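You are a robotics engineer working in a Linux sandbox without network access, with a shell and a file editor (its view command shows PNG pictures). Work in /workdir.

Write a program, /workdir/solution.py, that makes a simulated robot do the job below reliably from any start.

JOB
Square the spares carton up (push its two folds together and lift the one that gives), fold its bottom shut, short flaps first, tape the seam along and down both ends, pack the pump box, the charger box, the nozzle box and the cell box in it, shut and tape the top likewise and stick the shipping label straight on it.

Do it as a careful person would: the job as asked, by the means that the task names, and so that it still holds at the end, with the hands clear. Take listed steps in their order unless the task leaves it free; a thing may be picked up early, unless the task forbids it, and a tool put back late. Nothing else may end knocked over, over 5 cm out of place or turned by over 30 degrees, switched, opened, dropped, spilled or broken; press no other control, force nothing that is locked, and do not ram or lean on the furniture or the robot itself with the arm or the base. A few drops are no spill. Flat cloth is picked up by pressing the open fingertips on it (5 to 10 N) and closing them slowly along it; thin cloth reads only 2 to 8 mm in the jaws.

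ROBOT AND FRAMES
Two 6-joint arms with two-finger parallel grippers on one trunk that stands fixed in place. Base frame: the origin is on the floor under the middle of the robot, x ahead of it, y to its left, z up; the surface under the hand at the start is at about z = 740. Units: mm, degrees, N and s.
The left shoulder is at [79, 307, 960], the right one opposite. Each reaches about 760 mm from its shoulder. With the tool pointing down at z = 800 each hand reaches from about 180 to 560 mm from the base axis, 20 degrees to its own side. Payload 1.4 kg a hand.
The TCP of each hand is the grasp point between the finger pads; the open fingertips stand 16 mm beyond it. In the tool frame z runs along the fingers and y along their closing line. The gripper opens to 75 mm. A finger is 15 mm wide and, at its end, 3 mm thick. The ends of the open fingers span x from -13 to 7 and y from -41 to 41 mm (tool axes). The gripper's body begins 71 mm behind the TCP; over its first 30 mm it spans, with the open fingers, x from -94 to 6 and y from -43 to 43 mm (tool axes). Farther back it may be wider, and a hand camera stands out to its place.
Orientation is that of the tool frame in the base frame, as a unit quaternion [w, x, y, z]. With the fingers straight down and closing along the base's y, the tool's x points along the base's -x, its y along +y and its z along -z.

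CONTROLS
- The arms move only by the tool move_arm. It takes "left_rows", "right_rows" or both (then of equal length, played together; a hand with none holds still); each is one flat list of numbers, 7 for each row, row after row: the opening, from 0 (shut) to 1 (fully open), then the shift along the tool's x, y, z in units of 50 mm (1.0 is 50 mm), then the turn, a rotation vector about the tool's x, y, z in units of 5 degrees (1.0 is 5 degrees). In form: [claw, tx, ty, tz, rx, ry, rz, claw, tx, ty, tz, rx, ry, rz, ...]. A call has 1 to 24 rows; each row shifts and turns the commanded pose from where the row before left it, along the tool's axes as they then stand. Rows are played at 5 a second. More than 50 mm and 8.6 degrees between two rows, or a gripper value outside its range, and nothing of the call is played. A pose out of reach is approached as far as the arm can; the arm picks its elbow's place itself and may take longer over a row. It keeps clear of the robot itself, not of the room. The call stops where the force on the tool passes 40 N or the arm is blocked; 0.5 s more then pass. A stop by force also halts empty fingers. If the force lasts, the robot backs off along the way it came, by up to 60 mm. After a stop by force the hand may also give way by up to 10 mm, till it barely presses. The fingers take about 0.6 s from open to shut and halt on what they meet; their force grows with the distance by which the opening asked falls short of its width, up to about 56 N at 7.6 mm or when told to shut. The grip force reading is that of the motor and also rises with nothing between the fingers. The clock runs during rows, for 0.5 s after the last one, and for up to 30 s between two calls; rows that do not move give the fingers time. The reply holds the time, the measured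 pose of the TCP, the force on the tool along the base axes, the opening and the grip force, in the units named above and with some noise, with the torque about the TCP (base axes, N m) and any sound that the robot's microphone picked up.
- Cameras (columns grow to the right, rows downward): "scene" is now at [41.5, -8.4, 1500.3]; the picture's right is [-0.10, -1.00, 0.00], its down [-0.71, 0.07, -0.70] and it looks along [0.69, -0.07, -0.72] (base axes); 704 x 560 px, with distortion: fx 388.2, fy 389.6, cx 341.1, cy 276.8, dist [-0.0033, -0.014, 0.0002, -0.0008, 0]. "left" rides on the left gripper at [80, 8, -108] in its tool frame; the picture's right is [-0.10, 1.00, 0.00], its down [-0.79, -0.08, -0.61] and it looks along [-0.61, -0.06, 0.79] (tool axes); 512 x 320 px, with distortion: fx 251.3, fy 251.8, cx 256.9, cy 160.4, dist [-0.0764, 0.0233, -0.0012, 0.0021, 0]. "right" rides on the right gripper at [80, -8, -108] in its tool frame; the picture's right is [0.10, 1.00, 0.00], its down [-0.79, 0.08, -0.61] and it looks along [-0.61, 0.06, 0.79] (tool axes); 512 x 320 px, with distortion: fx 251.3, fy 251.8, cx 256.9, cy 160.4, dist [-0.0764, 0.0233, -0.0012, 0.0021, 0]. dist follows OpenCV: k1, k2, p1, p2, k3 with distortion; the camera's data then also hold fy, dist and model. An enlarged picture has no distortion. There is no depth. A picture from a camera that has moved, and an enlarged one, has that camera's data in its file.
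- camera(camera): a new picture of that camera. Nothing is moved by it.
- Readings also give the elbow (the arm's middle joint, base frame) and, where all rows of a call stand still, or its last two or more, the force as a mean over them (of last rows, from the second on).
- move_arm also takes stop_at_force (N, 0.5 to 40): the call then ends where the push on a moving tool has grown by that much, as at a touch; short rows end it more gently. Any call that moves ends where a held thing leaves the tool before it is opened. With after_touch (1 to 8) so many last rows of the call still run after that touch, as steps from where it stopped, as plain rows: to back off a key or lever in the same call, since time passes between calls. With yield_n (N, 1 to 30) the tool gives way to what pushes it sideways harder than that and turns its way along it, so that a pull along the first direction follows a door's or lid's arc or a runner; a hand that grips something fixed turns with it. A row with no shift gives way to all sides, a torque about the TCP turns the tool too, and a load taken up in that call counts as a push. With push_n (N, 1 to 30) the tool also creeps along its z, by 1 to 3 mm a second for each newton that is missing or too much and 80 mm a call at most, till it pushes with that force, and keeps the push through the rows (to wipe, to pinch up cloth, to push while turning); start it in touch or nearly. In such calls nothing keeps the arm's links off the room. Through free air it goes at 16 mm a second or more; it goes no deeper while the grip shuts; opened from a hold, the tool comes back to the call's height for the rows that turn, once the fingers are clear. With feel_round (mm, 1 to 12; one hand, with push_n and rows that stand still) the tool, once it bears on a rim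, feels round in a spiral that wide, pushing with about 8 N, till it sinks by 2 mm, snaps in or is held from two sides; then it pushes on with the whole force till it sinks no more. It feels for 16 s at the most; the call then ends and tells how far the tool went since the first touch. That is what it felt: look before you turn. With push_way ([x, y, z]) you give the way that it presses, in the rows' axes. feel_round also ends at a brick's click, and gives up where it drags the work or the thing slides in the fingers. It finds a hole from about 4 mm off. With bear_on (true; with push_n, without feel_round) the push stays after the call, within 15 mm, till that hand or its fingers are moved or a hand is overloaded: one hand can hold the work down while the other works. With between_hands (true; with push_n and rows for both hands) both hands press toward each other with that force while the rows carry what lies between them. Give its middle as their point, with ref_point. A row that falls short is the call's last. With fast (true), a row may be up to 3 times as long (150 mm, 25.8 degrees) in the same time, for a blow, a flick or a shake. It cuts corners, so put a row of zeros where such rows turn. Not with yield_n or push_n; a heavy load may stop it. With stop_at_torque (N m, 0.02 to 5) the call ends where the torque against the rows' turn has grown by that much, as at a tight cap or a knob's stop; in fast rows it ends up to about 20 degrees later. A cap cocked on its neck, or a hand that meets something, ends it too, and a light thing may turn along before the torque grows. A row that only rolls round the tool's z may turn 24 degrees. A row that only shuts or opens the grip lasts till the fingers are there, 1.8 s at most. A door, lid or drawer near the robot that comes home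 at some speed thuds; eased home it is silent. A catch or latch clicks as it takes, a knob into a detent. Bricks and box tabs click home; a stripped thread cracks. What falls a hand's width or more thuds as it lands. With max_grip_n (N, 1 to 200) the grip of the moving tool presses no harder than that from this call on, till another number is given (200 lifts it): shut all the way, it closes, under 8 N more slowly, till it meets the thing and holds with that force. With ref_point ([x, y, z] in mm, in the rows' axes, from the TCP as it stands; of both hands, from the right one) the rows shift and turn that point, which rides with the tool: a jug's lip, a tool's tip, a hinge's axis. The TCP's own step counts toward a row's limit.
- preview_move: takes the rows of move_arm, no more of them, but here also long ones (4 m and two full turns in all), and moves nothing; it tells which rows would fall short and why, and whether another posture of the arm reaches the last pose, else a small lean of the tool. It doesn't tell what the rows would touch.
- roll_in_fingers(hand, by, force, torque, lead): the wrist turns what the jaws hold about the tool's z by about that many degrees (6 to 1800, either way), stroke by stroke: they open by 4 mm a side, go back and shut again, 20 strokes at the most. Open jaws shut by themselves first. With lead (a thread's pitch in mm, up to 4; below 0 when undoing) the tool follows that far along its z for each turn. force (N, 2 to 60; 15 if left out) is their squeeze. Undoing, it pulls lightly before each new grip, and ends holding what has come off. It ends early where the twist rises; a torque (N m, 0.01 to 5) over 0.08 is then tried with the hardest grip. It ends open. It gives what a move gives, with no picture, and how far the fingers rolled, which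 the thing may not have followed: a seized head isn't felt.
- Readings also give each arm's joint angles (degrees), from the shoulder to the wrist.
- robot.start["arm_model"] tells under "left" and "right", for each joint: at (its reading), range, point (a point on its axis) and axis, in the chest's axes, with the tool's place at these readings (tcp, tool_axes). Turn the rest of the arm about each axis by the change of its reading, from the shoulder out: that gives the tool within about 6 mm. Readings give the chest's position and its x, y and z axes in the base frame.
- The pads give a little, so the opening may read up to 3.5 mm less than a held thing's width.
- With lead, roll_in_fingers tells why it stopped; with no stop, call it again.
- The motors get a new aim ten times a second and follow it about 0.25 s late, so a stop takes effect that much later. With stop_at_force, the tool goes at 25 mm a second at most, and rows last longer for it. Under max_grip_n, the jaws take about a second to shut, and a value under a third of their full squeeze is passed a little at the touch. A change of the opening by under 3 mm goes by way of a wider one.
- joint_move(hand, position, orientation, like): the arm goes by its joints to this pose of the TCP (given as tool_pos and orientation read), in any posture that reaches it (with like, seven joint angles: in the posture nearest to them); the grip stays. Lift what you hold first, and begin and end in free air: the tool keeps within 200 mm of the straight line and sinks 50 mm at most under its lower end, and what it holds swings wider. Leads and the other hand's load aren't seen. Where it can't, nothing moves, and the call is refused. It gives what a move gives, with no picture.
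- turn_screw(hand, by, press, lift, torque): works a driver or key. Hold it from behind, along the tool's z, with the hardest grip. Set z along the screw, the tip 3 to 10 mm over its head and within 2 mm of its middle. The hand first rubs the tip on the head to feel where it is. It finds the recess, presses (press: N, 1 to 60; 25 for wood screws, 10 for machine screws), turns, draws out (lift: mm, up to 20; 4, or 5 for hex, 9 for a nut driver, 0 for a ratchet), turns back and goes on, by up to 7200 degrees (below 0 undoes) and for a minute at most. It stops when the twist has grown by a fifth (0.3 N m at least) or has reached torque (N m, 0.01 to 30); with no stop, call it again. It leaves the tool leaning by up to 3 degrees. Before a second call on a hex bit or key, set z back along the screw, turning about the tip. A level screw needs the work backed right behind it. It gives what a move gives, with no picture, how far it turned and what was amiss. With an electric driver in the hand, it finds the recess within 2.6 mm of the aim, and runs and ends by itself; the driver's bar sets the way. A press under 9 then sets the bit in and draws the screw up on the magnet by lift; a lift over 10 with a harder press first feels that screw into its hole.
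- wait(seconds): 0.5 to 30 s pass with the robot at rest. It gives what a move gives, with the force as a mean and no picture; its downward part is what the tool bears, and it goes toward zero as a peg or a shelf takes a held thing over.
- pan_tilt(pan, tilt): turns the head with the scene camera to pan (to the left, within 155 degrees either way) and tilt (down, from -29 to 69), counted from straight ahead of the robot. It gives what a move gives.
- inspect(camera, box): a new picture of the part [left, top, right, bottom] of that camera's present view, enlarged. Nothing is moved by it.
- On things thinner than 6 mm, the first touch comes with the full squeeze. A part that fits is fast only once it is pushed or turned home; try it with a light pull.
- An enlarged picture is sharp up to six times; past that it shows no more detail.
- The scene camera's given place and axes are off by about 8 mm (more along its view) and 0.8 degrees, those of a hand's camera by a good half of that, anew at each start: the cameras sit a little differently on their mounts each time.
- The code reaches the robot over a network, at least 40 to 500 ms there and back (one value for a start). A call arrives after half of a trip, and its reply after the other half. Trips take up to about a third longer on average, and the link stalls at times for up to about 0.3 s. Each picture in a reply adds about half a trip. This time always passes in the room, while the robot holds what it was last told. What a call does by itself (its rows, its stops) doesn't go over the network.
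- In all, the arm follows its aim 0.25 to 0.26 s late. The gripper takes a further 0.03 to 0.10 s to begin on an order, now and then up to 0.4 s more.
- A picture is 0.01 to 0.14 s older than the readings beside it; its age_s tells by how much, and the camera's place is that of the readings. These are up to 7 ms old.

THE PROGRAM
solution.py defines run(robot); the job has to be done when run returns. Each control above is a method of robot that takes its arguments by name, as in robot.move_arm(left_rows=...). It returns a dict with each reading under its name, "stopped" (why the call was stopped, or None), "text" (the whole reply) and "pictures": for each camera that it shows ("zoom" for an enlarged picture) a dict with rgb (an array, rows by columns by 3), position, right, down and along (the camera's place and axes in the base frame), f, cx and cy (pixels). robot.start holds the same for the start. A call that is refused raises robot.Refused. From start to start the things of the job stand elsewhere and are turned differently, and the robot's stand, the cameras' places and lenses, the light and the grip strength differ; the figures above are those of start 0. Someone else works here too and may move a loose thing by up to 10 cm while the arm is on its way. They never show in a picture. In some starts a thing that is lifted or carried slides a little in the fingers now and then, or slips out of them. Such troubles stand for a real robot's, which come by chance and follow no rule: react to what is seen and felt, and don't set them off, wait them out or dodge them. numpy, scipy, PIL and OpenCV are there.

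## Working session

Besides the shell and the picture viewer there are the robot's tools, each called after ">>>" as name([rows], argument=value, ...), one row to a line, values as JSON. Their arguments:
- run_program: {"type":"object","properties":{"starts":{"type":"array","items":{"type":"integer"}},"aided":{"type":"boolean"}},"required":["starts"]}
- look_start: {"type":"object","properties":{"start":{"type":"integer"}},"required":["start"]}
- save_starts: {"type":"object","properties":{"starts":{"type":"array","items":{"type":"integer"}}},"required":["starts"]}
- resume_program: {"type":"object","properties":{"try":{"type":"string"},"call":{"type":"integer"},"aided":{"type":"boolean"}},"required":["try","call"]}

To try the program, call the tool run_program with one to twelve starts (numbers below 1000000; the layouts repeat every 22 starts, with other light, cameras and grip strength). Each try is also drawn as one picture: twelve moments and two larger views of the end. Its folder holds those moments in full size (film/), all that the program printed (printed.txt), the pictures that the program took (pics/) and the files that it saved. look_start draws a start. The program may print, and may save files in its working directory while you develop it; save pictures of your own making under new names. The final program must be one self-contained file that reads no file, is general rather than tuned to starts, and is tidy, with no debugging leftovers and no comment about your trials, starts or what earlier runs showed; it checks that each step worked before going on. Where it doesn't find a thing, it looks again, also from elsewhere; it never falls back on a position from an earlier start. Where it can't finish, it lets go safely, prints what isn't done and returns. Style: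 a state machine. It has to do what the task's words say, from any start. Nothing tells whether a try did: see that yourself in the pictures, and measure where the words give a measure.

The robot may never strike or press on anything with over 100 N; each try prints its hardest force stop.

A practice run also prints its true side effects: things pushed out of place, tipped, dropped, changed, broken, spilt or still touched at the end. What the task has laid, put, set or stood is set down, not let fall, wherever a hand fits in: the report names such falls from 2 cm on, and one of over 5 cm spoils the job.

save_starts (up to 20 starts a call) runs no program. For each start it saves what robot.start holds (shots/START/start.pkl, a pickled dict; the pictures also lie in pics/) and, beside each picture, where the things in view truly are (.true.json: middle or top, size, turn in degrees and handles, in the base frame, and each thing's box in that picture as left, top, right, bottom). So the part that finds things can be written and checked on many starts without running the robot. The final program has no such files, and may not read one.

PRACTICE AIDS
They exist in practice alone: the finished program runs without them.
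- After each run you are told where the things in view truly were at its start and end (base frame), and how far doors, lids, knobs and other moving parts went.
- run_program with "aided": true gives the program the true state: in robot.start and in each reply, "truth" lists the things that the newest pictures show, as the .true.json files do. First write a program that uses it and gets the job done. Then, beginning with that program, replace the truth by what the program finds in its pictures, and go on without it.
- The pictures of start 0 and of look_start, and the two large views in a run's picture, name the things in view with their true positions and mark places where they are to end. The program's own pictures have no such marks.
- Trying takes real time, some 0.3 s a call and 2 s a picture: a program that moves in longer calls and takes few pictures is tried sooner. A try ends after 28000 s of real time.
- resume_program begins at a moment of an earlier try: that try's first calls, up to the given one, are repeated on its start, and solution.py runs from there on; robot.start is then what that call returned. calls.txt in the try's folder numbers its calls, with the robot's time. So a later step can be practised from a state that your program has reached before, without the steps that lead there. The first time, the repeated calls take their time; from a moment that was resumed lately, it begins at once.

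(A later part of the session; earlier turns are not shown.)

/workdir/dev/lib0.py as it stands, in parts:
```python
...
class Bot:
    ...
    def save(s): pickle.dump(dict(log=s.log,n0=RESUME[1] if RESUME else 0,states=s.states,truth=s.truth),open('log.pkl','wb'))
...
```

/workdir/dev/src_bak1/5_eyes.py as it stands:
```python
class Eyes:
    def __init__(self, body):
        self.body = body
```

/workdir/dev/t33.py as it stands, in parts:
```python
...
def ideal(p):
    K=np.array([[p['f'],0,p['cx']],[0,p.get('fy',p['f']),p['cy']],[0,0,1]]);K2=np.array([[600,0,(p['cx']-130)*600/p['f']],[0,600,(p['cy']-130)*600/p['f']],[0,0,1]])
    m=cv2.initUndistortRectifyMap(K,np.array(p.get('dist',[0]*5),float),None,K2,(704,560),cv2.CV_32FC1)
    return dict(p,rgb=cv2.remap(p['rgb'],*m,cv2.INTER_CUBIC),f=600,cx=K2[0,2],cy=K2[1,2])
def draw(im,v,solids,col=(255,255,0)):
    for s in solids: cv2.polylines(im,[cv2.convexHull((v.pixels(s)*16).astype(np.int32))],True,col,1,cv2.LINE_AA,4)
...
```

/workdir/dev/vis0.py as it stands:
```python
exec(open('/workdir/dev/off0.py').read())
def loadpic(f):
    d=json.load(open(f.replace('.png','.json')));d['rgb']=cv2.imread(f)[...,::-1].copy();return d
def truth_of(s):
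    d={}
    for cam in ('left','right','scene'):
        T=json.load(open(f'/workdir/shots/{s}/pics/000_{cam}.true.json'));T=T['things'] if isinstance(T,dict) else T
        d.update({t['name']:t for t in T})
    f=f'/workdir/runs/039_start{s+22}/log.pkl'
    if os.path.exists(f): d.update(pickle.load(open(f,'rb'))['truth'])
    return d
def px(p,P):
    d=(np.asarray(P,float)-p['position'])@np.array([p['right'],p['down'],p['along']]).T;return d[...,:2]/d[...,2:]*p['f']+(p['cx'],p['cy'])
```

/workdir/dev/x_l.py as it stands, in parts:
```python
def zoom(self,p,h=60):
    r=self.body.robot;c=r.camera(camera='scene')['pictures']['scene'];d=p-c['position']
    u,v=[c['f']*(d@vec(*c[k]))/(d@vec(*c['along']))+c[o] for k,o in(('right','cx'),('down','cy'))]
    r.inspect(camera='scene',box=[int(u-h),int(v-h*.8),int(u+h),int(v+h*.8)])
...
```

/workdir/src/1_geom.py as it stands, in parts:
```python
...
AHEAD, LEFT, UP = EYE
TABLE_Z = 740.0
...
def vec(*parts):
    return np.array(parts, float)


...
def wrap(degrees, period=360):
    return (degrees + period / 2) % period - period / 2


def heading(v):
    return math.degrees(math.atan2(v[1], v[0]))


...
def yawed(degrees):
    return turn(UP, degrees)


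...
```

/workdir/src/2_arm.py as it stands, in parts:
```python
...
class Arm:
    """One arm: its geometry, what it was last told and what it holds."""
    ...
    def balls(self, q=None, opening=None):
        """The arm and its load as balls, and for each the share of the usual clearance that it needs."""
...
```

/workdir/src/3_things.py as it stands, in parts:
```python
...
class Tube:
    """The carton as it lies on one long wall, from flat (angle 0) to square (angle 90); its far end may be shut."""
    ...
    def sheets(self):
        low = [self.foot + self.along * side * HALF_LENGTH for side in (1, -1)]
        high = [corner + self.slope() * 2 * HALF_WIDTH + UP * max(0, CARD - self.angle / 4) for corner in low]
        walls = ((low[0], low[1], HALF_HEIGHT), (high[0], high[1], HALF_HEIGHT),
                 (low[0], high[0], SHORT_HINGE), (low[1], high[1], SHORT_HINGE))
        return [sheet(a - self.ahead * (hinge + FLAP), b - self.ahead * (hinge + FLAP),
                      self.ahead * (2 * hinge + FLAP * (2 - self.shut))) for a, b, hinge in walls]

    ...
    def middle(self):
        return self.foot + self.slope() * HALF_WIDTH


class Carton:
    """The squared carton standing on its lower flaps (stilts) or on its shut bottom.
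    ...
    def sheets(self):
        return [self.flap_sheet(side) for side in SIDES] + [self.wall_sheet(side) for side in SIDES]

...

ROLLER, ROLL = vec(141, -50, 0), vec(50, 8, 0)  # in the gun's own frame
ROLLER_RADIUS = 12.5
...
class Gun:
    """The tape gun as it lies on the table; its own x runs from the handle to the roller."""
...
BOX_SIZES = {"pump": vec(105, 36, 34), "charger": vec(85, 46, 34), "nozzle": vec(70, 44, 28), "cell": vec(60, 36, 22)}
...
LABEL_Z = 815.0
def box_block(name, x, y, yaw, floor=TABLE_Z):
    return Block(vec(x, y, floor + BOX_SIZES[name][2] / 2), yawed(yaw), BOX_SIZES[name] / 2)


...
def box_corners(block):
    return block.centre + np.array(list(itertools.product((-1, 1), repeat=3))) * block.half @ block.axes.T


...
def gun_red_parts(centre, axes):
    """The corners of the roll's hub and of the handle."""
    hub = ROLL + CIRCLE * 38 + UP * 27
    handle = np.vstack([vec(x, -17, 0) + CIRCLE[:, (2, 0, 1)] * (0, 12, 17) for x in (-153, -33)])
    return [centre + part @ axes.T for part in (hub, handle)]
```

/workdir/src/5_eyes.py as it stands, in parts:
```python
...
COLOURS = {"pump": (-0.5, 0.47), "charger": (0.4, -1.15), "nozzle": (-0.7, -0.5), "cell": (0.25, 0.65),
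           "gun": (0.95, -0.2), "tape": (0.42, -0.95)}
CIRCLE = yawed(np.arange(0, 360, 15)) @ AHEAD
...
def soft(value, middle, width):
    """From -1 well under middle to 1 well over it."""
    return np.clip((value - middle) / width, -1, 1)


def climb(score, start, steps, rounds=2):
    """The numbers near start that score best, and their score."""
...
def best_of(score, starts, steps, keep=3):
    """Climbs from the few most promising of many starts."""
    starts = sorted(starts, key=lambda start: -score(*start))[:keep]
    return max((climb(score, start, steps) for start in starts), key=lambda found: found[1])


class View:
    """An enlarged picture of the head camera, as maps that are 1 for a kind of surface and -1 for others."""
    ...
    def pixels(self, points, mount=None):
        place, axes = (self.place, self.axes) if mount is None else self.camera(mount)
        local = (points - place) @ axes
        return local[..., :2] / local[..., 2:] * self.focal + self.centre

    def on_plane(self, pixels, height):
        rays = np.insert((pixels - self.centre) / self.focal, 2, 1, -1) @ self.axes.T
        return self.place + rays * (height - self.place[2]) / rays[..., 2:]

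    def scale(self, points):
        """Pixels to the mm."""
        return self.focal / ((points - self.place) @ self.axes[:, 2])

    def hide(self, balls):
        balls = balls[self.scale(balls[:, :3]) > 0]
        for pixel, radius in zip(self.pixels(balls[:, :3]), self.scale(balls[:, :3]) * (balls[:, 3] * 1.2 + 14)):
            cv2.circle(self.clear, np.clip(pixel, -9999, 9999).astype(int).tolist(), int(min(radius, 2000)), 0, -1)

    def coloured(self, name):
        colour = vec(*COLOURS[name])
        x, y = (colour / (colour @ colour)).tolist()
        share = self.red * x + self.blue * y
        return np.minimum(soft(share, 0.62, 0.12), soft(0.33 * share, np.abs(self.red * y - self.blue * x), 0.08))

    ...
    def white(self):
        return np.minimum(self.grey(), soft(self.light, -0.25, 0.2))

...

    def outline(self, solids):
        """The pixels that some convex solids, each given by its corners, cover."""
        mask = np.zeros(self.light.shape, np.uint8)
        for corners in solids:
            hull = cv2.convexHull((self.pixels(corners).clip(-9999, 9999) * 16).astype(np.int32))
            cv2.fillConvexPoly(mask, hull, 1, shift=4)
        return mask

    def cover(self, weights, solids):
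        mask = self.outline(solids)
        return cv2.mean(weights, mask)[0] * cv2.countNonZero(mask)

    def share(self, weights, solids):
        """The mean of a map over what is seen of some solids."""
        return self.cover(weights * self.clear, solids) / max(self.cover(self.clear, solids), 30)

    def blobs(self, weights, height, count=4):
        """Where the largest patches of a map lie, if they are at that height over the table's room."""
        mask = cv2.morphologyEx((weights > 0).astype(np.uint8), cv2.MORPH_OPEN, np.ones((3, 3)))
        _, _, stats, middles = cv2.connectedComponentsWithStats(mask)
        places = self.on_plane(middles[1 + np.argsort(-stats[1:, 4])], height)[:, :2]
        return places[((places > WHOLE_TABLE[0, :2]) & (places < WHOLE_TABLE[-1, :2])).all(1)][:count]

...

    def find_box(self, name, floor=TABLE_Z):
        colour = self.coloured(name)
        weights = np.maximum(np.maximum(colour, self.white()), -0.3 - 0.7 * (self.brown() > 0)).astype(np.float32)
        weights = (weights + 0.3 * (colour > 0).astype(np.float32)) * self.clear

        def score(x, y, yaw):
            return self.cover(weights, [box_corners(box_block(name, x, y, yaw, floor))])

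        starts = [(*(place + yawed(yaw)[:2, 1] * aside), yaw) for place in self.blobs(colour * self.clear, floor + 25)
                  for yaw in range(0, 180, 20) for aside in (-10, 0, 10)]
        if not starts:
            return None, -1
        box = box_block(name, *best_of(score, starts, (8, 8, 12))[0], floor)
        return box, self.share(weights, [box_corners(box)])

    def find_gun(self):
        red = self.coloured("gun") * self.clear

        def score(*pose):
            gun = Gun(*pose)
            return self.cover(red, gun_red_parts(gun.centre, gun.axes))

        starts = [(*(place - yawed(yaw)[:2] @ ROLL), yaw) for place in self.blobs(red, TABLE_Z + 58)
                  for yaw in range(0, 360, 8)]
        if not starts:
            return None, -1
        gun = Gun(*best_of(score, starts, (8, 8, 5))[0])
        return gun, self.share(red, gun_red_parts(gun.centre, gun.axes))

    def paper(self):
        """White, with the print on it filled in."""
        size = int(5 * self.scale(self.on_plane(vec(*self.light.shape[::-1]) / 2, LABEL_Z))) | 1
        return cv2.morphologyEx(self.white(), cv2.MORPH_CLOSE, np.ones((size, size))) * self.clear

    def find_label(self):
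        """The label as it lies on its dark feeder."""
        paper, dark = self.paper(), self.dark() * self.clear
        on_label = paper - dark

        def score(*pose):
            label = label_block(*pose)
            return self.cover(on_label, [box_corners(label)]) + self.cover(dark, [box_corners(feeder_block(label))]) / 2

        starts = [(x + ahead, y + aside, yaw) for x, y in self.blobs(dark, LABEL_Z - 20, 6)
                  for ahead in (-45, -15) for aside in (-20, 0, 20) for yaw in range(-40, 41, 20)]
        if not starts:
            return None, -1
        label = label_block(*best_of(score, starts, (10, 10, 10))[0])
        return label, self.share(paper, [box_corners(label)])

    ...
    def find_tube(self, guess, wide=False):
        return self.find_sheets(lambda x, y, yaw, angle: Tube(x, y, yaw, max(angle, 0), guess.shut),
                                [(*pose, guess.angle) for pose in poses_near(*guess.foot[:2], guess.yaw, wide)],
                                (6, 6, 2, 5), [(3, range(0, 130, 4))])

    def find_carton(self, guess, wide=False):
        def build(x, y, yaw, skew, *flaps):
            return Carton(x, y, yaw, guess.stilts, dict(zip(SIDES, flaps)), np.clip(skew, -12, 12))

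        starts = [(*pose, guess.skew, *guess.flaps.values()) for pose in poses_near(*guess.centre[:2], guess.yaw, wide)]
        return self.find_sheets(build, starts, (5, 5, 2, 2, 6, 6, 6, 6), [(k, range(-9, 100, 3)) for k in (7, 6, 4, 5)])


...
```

View /tmp/m.png

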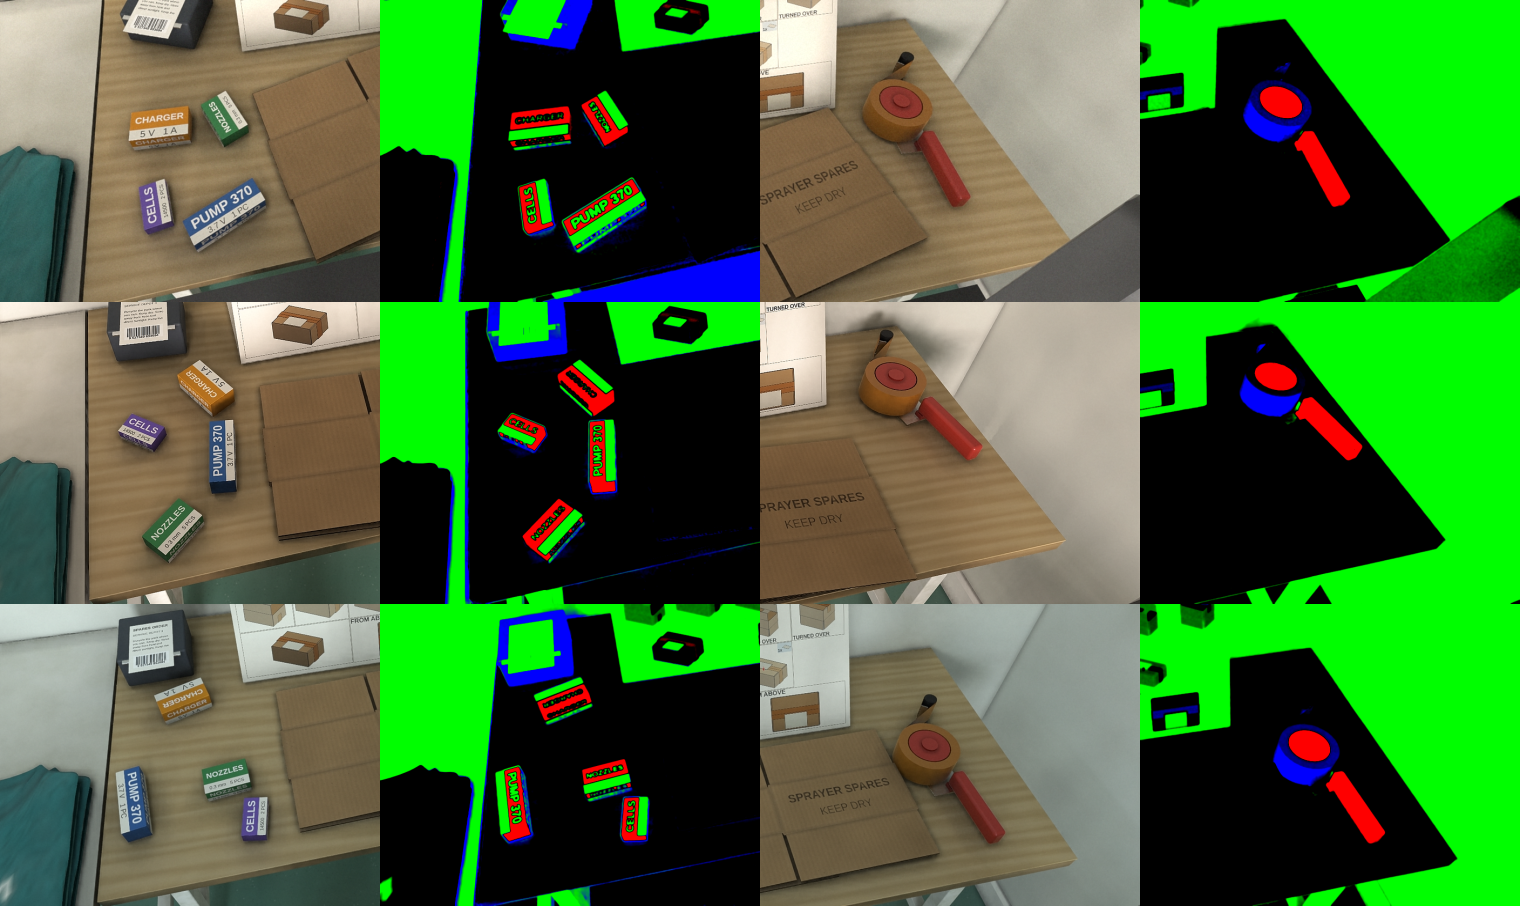

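```bash
cd /workdir; python3 - <<'EOF'
p='/workdir/src/5_eyes.py';s=open(p).read()
a=s.index('    def find_box(');b=s.index('    def find_gun(')
s=s[:a]+'''    def find_box(self, name, floor=TABLE_Z):
        """A box is its own colour and whatever else near that is not brown: its white stripe and its print."""
        colour = (self.coloured(name) * self.clear > 0).astype(np.uint8)
        others = np.max([self.coloured(other) for other in COLOURS if other not in (name, "tape")], 0)
        weights = np.minimum(soft(np.hypot(self.red - 0.19, 0.8 * (self.blue + 0.35)), 0.17, 0.05), -others)
        weights = (np.minimum(weights, 0.5) + np.float32(0.5) * colour) * self.clear

        def score(x, y, yaw):
            return self.cover(weights, [box_corners(box_block(name, x, y, yaw, floor))])

        starts = [(*(place + yawed(yaw)[:2, 1] * aside), yaw) for place in self.blobs(colour, floor + 25)
                  for yaw in range(0, 180, 20) for aside in (-10, 0, 10)]
        if not starts:
            return None, -1
        box = box_block(name, *best_of(score, starts, (8, 8, 12))[0], floor)
        return box, min(self.share(weights, [box_corners(box)]), 3 * self.share(colour, [box_corners(box)]))

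'''+s[b:]
open(p,'w').write(s)
EOF
cat > dev/t35.py <<'EOF'
exec(open('/workdir/dev/t33.py').read().split("if __name__")[0])
D=[];E=[]
for s in range(22,33):
    T=truth_of(s-22);Z=sorted(glob.glob(f'/workdir/runs/039_start{s}/pics/*zoom.png'));v0=View(loadpic(Z[-3]),np.zeros(6),None);tone=v0.tone;mount=np.zeros(6)
    for it in range(2):
        v=View(loadpic(Z[-2]),mount,tone);v0=View(loadpic(Z[-3]),mount,tone);obs=[];su=[]
        for n in BOX_SIZES:
            b,u=v.find_box(n);obs.append((v,b.centre,vec(*T[n+' box']['centre'][:2],b.centre[2])));su.append((u,wrap(heading(b.axes[:,0])-T[n+' box']['yaw'],180)))
        l,u=v.find_label();su.append((u,heading(l.axes[:,0])-90-T['shipping label']['yaw']))
        if v.pixels(l.centre)[1]>50: obs.append((v,l.centre,vec(*T['shipping label']['centre'][:2],815)))
        c,u=v0.find_tube(Tube(430,-60,0,0),True);t=T['spares carton'];su.append((u,c.yaw-t['yaw']-90));obs.append((v0,c.foot,vec(*t['centre'][:2],c.foot[2])));obs.append((v0,c.foot-c.along*280,obs[-1][2]-yawed(t['yaw']+90)[:,1]*280))
        def res(m): return np.concatenate([(w.pixels(P,m)-w.pixels(p))/w.scale(p) for w,p,P in obs]+[m/vec(8,8,10,.8,.8,.8)])
        r=least_squares(res,mount);mount=r.x
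    print(s,mount,'res',r.fun[:-6],'sure/yaw',' '.join('%.2f/%.1f'%x for x in su),'%.1f'%c.angle)
    if 'red tape gun' in T:
        w=View(loadpic(Z[-1]),mount,tone);t=T['red tape gun'];D.append((w,w.coloured('gun'),Gun(*t['centre'][:2],t['yaw']),loadpic(Z[-1])['rgb']))
def parts(g,x):
    hub=vec(x[0],x[1],27)+CIRCLE*x[2];handle=np.vstack([vec(a,x[5],0)+CIRCLE[:,(2,0,1)]*(0,x[6],x[7]) for a in x[3:5]]);return [g.centre+q@g.axes.T for q in(hub,handle)]
X=[]
for w,m,g,_ in D:
    x=climb(lambda *x:w.cover(m,parts(g,x)),[50,8,38,-153,-33,-17,12,17],[4]*8,4)[0];X.append(x);print(x)
print(np.median(X,0))
out=[]
for (w,m,g,im),x in list(zip(D,X))[:3]:
    draw(im,w,parts(g,x));draw(im,w,[g.centre+(ROLLER+CIRCLE*12.5+UP*27)@g.axes.T]);out.append(im[40:440,150:650])
cv2.imwrite('/tmp/m.png',np.hstack(out)[...,::-1])
EOF
python3 dev/t35.py
```

```text
22 [-6.  -6.3 -7.7 -0.1  0.1  0.4] res [ 0.4 -0.7  0.7  0.2 -1.1  0.2 -0.6 -0.4 -0.8  0.3  0.9 -0.2  0.4  0.4] sure/yaw 0.68/-0.5 0.24/-0.1 0.69/-0.2 0.68/-0.0 1.00/0.0 0.97/-0.0 0.3Traceback (most recent call last):
  File "/workdir/dev/t35.py", line 8, in <module>
    b,u=v.find_box(n);obs.append((v,b.centre,vec(*T[n+' box']['centre'][:2],b.centre[2])));su.append((u,wrap(heading(b.axes[:,0])-T[n+' box']['yaw'],180)))
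                                    ^^^^^^^^
AttributeError: 'NoneType' object has no attribute 'centre'
```

View /tmp/m.png

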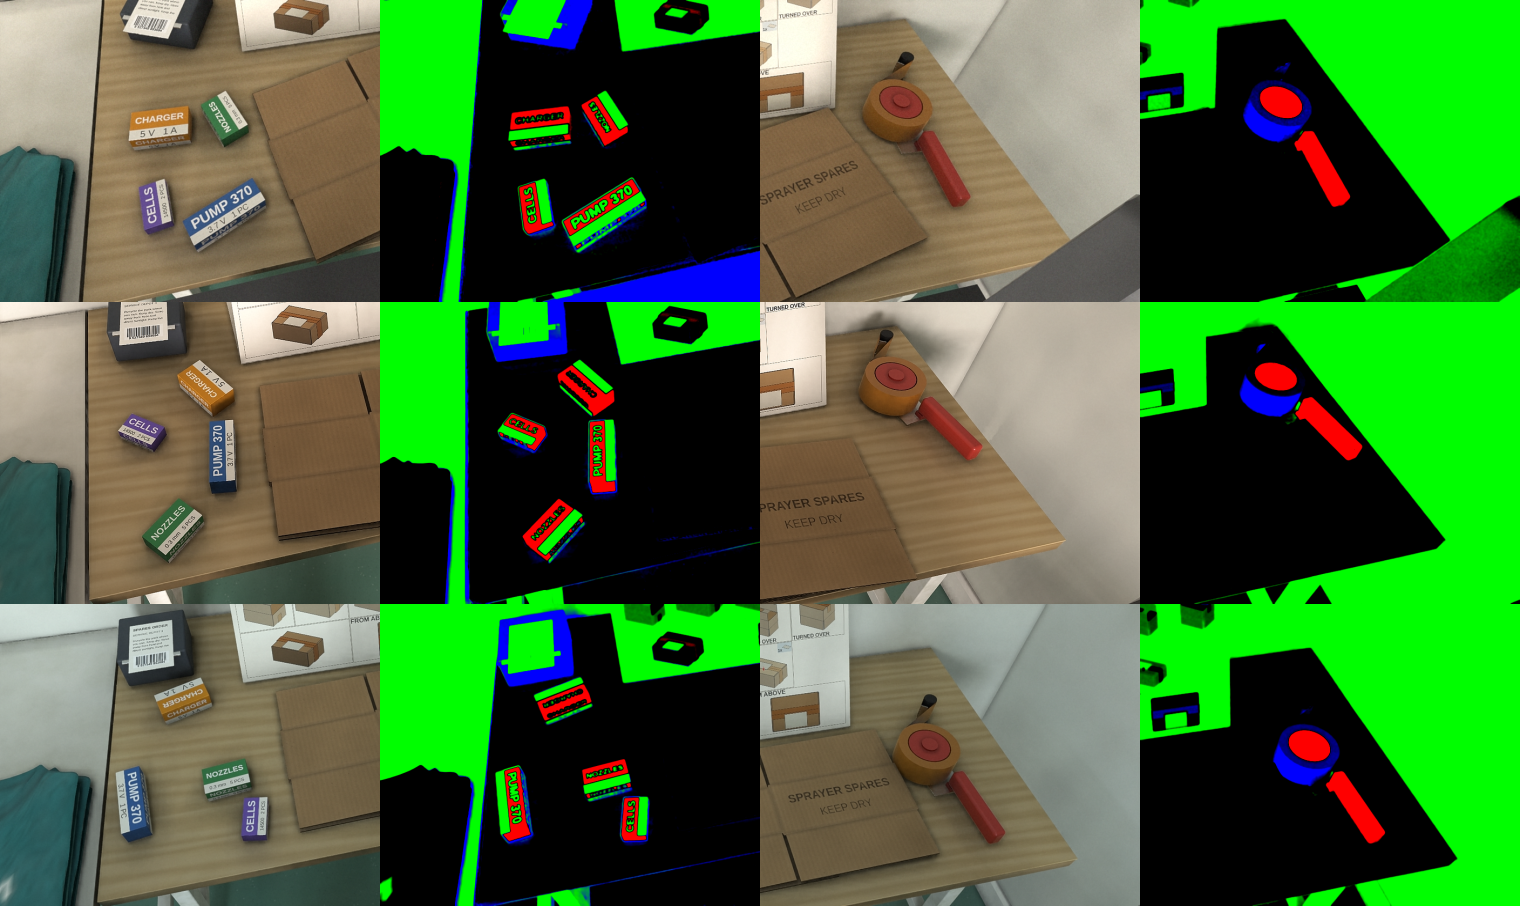

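```bash
cd /workdir; python3 - <<'EOF'
p='/workdir/src/5_eyes.py';s=open(p).read()
s=s.replace('''        weights = (np.minimum(weights, 0.5) + np.float32(0.5) * colour) * self.clear
''','''        weights = (np.minimum(self.filled(weights), 0.7) + np.float32(0.3) * colour) * self.clear
''').replace('''    def paper(self):
        """White, with the print on it filled in."""
        size = int(5 * self.scale(self.on_plane(vec(*self.light.shape[::-1]) / 2, LABEL_Z))) | 1
        return cv2.morphologyEx(self.white(), cv2.MORPH_CLOSE, np.ones((size, size))) * self.clear

''','').replace('self.paper()','self.filled(self.white()) * self.clear').replace('''    def outline(self''','''    def filled(self, weights):
        """A map with the gaps that print leaves in it filled in."""
        size = int(6 * self.scale(self.on_plane(vec(*self.light.shape[::-1]) / 2, TABLE_Z))) | 1
        return cv2.morphologyEx(weights, cv2.MORPH_CLOSE, np.ones((size, size)))

    def outline(self''')
open(p,'w').write(s)
p='/workdir/dev/t35.py';s=open(p).read()
s=s.replace("b,u=v.find_box(n);obs","b,u=v.find_box(n)\n            if b is None or v.pixels(b.centre)[1]>520: continue\n            obs")
open(p,'w').write(s)
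EOF
python3 dev/t35.py
```

```text
22 [-6.5 -6.7 -6.8 -0.2  0.1  0.4] res [ 0.4 -0.7  0.5  0.2 -1.1 -0.1 -0.4 -0.4 -0.7  0.6  0.7 -0.2  0.5  0.5] sure/yaw 0.81/-0.3 0.69/-0.2 0.81/-0.1 0.80/0.0 1.00/-0.5 0.97/0.1 0.0Traceback (most recent call last):
  File "/workdir/dev/t35.py", line 11, in <module>
    l,u=v.find_label();su.append((u,heading(l.axes[:,0])-90-T['shipping label']['yaw']))
                                            ^^^^^^
AttributeError: 'NoneType' object has no attribute 'axes'
```

View /tmp/m.png

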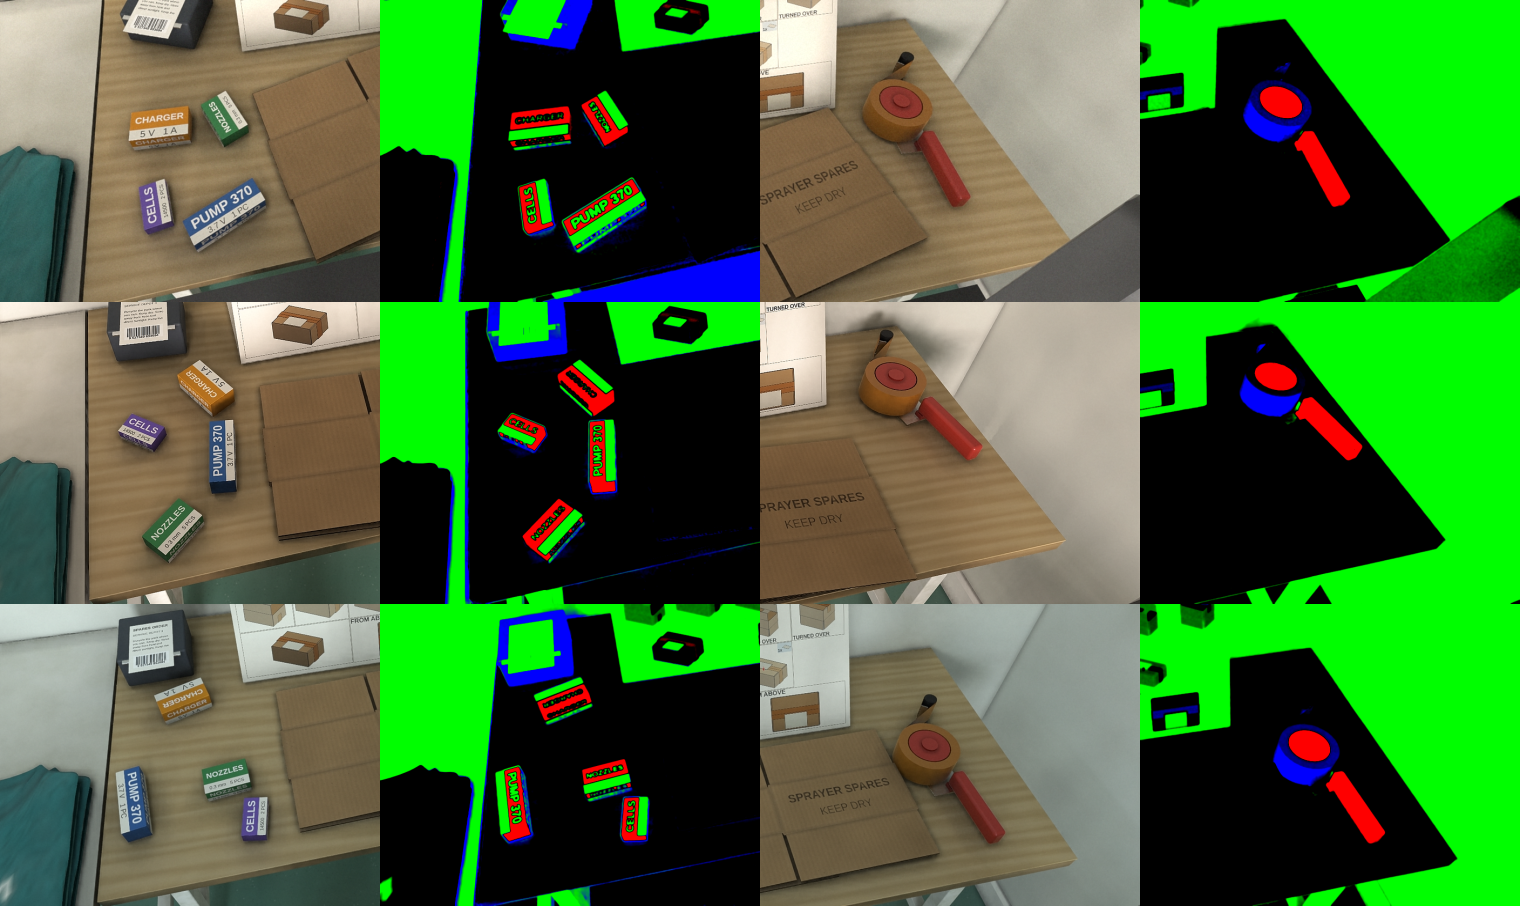

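```bash
cd /workdir; rm /tmp/m.png; ls runs/039_start23/pics/*.png | tail -4; sed -i 's/for s in range(22,33):/for s in [22,*range(24,33)]:/' dev/t35.py; python3 dev/t35.py
```

```text
runs/039_start23/pics/022_scene.png
runs/039_start23/pics/023_zoom.png
runs/039_start23/pics/024_zoom.png
runs/039_start23/pics/025_zoom.png
22 [-6.5 -6.7 -6.8 -0.2  0.1  0.4] res [ 0.4 -0.7  0.5  0.2 -1.1 -0.1 -0.4 -0.4 -0.7  0.6  0.7 -0.2  0.5  0.5] sure/yaw 0.81/-0.3 0.69/-0.2 0.81/-0.1 0.80/0.0 1.00/-0.5 0.97/0.1 0.0
24 [ -4.7  -6.3 -11.2  -0.7   0.    0.4] res [ 0.5 -0.7 -1.6 -0.   0.5 -0.6  0.2 -0.6 -1.1  1.   0.7  0.1  0.8  0.7] sure/yaw 0.71/-0.0 0.65/-1.0 0.79/-0.9 0.78/0.1 1.00/-0.6 0.95/0.2 0.0
25 [-7.1 -4.1 -1.9 -0.5 -0.3  0.2] res [-0.2 -1.  -1.   0.6  0.2 -0.2  0.2  0.2  0.3  0.3  0.3  0.1] sure/yaw 0.77/0.3 0.74/0.4 0.80/0.6 0.79/-0.2 1.00/0.3 0.96/0.4 0.5
26 [10.2 -2.6 -3.4  0.4  0.5 -0.6] res [-0.6  0.7  0.  -0.2 -0.9 -0.3  0.6 -0.2  1.5 -0.3 -0.5  0.1] sure/yaw 0.67/-0.6 0.68/0.0 0.83/-0.4 0.82/-0.1 0.99/0.6 0.88/-0.2 0.0
27 [-355.2  554.8  448.2   54.8   22.7   17.5] res [-17.3  35.6   0.5  -0.9  22.8 -26.5 -14.6   5.9] sure/yaw 0.78/5.5 0.20/-88.1 0.51/22.0 29.2
28 [ 0.3 -1.7 12.1  0.4 -0.2  0.7] res [ 0.4 -0.7  0.   0.8  0.3 -0.7  0.8 -0.4 -1.1  0.1 -0.9  0.1  0.5  0.8] sure/yaw 0.81/-0.3 0.70/0.3 0.80/-1.3 0.84/0.2 1.00/0.1 0.97/0.2 0.0
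29 [  8.8  -4.  -18.6  -0.4   0.1   0. ] res [ 0.5  0.   0.2 -0.4 -0.7 -0.8 -1.   0.1 -0.9  0.8  2.7 -0.5 -0.5  0.7] sure/yaw 0.76/-0.3 0.65/1.7 0.80/0.4 0.75/0.9 1.00/-0.6 0.93/0.0 0.0
30 [-149.5  -45.5  118.4   -3.     9.9   -1. ] res [-48.7 -38.4   7.5  10.2  -4.6   2.7  18.7  20.8  19.5   2.4  -4.1  -8.1] sure/yaw 0.00/-5.9 0.74/5.6 0.85/-6.9 0.55/-30.4 1.00/-3.0 0.76/-5.9 19.9
31 [18.  -2.1 -8.8  0.5  1.   1.3] res [ 0.6 -1.3 -0.3 -0.6  0.6  0.3 -1.   0.8  0.7  0.1 -0.3  0.7] sure/yaw 0.80/0.6 0.77/-0.3 0.79/-0.5 0.80/-0.2 1.00/0.8 0.88/0.2 0.0
32 [  8.1   0.7 -12.5  -0.   -1.   -0. ] res [-0.6  0.3  0.1  0.2  0.1 -0.1  0.8 -0.4 -0.4 -0.6  0.4  0.6 -0.4 -0. ] sure/yaw 0.77/0.3 0.73/0.5 0.77/-0.7 0.81/-0.0 1.00/0.6 0.92/-0.2 0.0
[  30.6   13.5   35.2 -154.4  -30.1  -15.8   14.1   18.8]
[  31.6    9.5   35.7 -154.3  -29.5  -18.8   13.4   19.4]
[  32.9    8.1   36.5 -152.9  -24.8  -20.4   15.8   17.6]
[  32.6   11.9   35.3 -149.9  -27.8  -17.    13.5   18.6]
[  52.2   10.8   37.  -145.   -34.1  -14.9   12.9   -0. ]
[  25.7   15.6   35.8 -155.7  -34.2  -12.5   14.1   18.2]
[  28.9   14.6   35.7 -154.8  -31.4  -13.1   13.1   19.7]
[  27.    22.9   35.9 -158.3  -29.3   -3.5    4.2   23. ]
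[  29.1   21.6   34.9 -151.5  -31.4   -6.4   12.2   19.8]
[  30.6   13.5   35.7 -154.3  -30.1  -14.9   13.4   18.8]
```

```bash
cd /workdir; sed -i 's/vec(141, -50, 0), vec(50, 8, 0)/vec(141, -50, 0), vec(31, 8, 0)/; s/hub = ROLL + CIRCLE \* 38 + UP \* 27/hub = ROLL + CIRCLE * 35.7 + UP * 27/; s/(0, 12, 17) for x in (-153, -33)/(0, 13.4, 18.8) for x in (-154, -30)/' src/3_things.py
cat > dev/t36.py <<'EOF'
exec(open('/workdir/dev/t33.py').read().split("if __name__")[0])
def und(o):
    d=o[2]
    if o[1]=='Tube': return Tube(*d['foot'][:2],d['yaw'],d['angle'],d.get('shut',False))
    return Carton(*d['centre'][:2],d['yaw'],d['stilts'],dict(d['flaps'][1]),d.get('skew',0))
def cs(c): return np.r_[c.foot[:2],c.yaw,c.angle] if isinstance(c,Tube) else np.r_[c.centre[:2],c.yaw,c.skew,list(c.flaps.values())]
L=sorted(glob.glob('/workdir/runs/0*/look_*.pkl'));seen=[];D=[]
for f in L:
    p,z,g,t,q=pickle.load(open(f,'rb'));g,t=und(g),und(t)
    if any(len(cs(t))==len(s) and np.abs(cs(t)-s).max()<3 for s in seen): continue
    seen.append(cs(t));D.append((f,p,z,g,t,q))
tone=View(ideal(D[0][1]),np.zeros(6),None).tone;mount=np.zeros(6)
if os.path.exists('/tmp/mount.npy'): mount=np.load('/tmp/mount.npy')
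obs=[];out=[]
for f,p,z,g,t,q in D:
    t0=time.time();v=View(z,mount,tone)
    for n,qq in zip(('left','right'),q): v.hide(Arm(n).balls(qq,60)[0])
    c,u=v.find_tube(g) if isinstance(g,Tube) else v.find_carton(g)
    print(f[14:17],f[-10:-4],'%.2f %.1fs'%(u,time.time()-t0),'true',cs(t).round().astype(int),'err',cs(c)-cs(t))
    a,b=(c.middle(),t.middle()) if isinstance(c,Tube) else (c.centre,t.centre)
    for k in(-120,120): obs.append((v,a+c.along*k,b+t.along*k))
    im=z['rgb'].copy();draw(im,v,c.sheets());out.append(cv2.resize(im,(300,239),interpolation=cv2.INTER_AREA))
r=least_squares(lambda m:np.concatenate([(w.pixels(P,m)-w.pixels(p))/w.scale(p) for w,p,P in obs]+[m/vec(8,8,10,.8,.8,.8)]),mount,loss='soft_l1');print(r.x);np.save('/tmp/mount.npy',r.x)
out+=[out[0]*0]*(-len(out)%5);cv2.imwrite('/tmp/m.png',np.vstack([np.hstack(out[i:i+5]) for i in range(0,len(out),5)])[...,::-1])
EOF
rm -f /tmp/mount.npy; python3 dev/t36.py | tail -1; python3 dev/t36.py
```

```text
[-4.4 -2.4  3.2  0.2  0.   0.5]
043 0008.1 0.96 0.5s true [425 -50   0   2] err [ 0.9 -0.3 -0.  -1.2]
043 0050.4 0.94 0.4s true [420 -54   2  14] err [-0.   3.7 -0.   1. ]
045 0065.6 0.94 0.4s true [422 -50   1  23] err [-0.3  4.5  0.2  1.1]
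045 0123.6 0.65 0.6s true [416  97   4   2] err [-112.6  -56.1   -0.1   87.1]
046 0057.8 0.97 0.5s true [425 -60   1   2] err [ 1.5 -1.   0.6 -1.8]
046 0098.8 0.96 0.4s true [433 -76  -2   2] err [ 1.3 -0.6  0.2 -1.5]
046 0140.2 0.97 0.5s true [436 -86  -4   2] err [ 1.6 -0.6  0.7 -2. ]
046 0182.2 0.98 0.6s true [ 425 -186    4    2] err [ 1.7 -3.5 -0.4 -1.6]
046 0228.9 0.97 0.4s true [ 415 -127    2    2] err [ 0.8 -1.6 -0.2 -2. ]
047 0057.6 0.94 0.4s true [422 -58   1  19] err [-0.6  4.3 -0.4  1.7]
047 0113.9 0.94 0.4s true [430 -41   4  17] err [-0.2  4.4  0.1  1. ]
047 0172.0 0.95 0.5s true [432 -30   6  18] err [ 0.3 -0.4 -0.2  0.5]
047 0226.0 0.94 0.5s true [433 -12   8  17] err [-0.7  3.5 -0.6  1.8]
048 0110.5 0.95 0.4s true [420 -52  -1  53] err [-0.6  0.6  0.3  2.3]
048 0163.9 0.94 0.5s true [429 -76   1  89] err [ 0.3 -0.3 -0.1  0.9]
052 0209.6 0.88 1.5s true [ 385 -147    6    0    0    0    0    0] err [ 1.4  3.8  0.2  1.6 -0.5 -2.2  0.2 -0.6]
052 0260.5 0.90 1.5s true [ 387 -146    6    0   65   66    0    0] err [-2.9  3.4  0.4 -0.   9.1 -1.4 -2.7  3.6]
052 0299.7 0.92 1.6s true [ 391 -145    8    0   93   65    0    0] err [-2.7 -0.  -0.1 -1.6 -1.9 -0.6 -2.5  1.4]
052 0332.4 0.93 1.5s true [ 384 -137   10    0   92   94    0    0] err [ 0.8 -1.   0.  -2.1  1.4  1.6 -0.6  1.6]
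052 0366.4 0.88 1.6s true [ 385 -146   27    0   92   93    0    0] err [-2.8 -0.2 -0.6 -1.4 -2.4 -0.3 -4.2  2.3]
052 0422.2 0.92 1.7s true [ 385 -144   28    0   92   93   52   53] err [  0.8  -0.1  -0.1  -2.6 -10.4 -57.8   0.1   0.5]
052 0476.6 0.92 1.5s true [ 386 -143   28    0   92   93   90   90] err [  1.1  -0.6  -0.1  -2.6  -1.2 -59.4 -63.4   1.2]
054 0590.4 0.76 1.6s true [ 416 -143   40    0   92   93   90   90] err [  4.2  -3.5   0.1  -0.6  -9.4 -54.  -63.1   4.4]
057 0622.4 0.79 1.6s true [ 402 -129    2    0   92   93   90   90] err [ -1.3  -0.3  -0.3  -1.3 -91.8 -71.7 -53.5  -4. ]
057 0668.2 0.93 0.4s true [ 386 -142    3   90] err [ 0.7 -3.   0.3  1.6]
057 0715.7 0.89 1.6s true [ 389 -143    1    0    0    0    0    1] err [-0.1 -3.1 -0.5  0.7 -0.4  0.5 -0.1 59.5]
058 0791.4 0.82 1.5s true [ 391 -139   -1    0    0    0   -2    1] err [ 0.5 -4.1  0.3  0.9  0.3  0.  -0.2 60.9]
058 0828.6 0.90 1.6s true [ 392 -139   -1    0    0    0    2    1] err [-0.3 -3.2  0.1  1.3  2.  -0.5 -0.5  0.3]
058 0905.4 0.90 1.5s true [ 396 -130    4    0    0    0   -2    1] err [-0.2 -1.6 -0.8  1.4  1.6 -0.7 -0.3  0.7]
[-8.1 -0.7  5.7  0.3  0.3  0.5]
```

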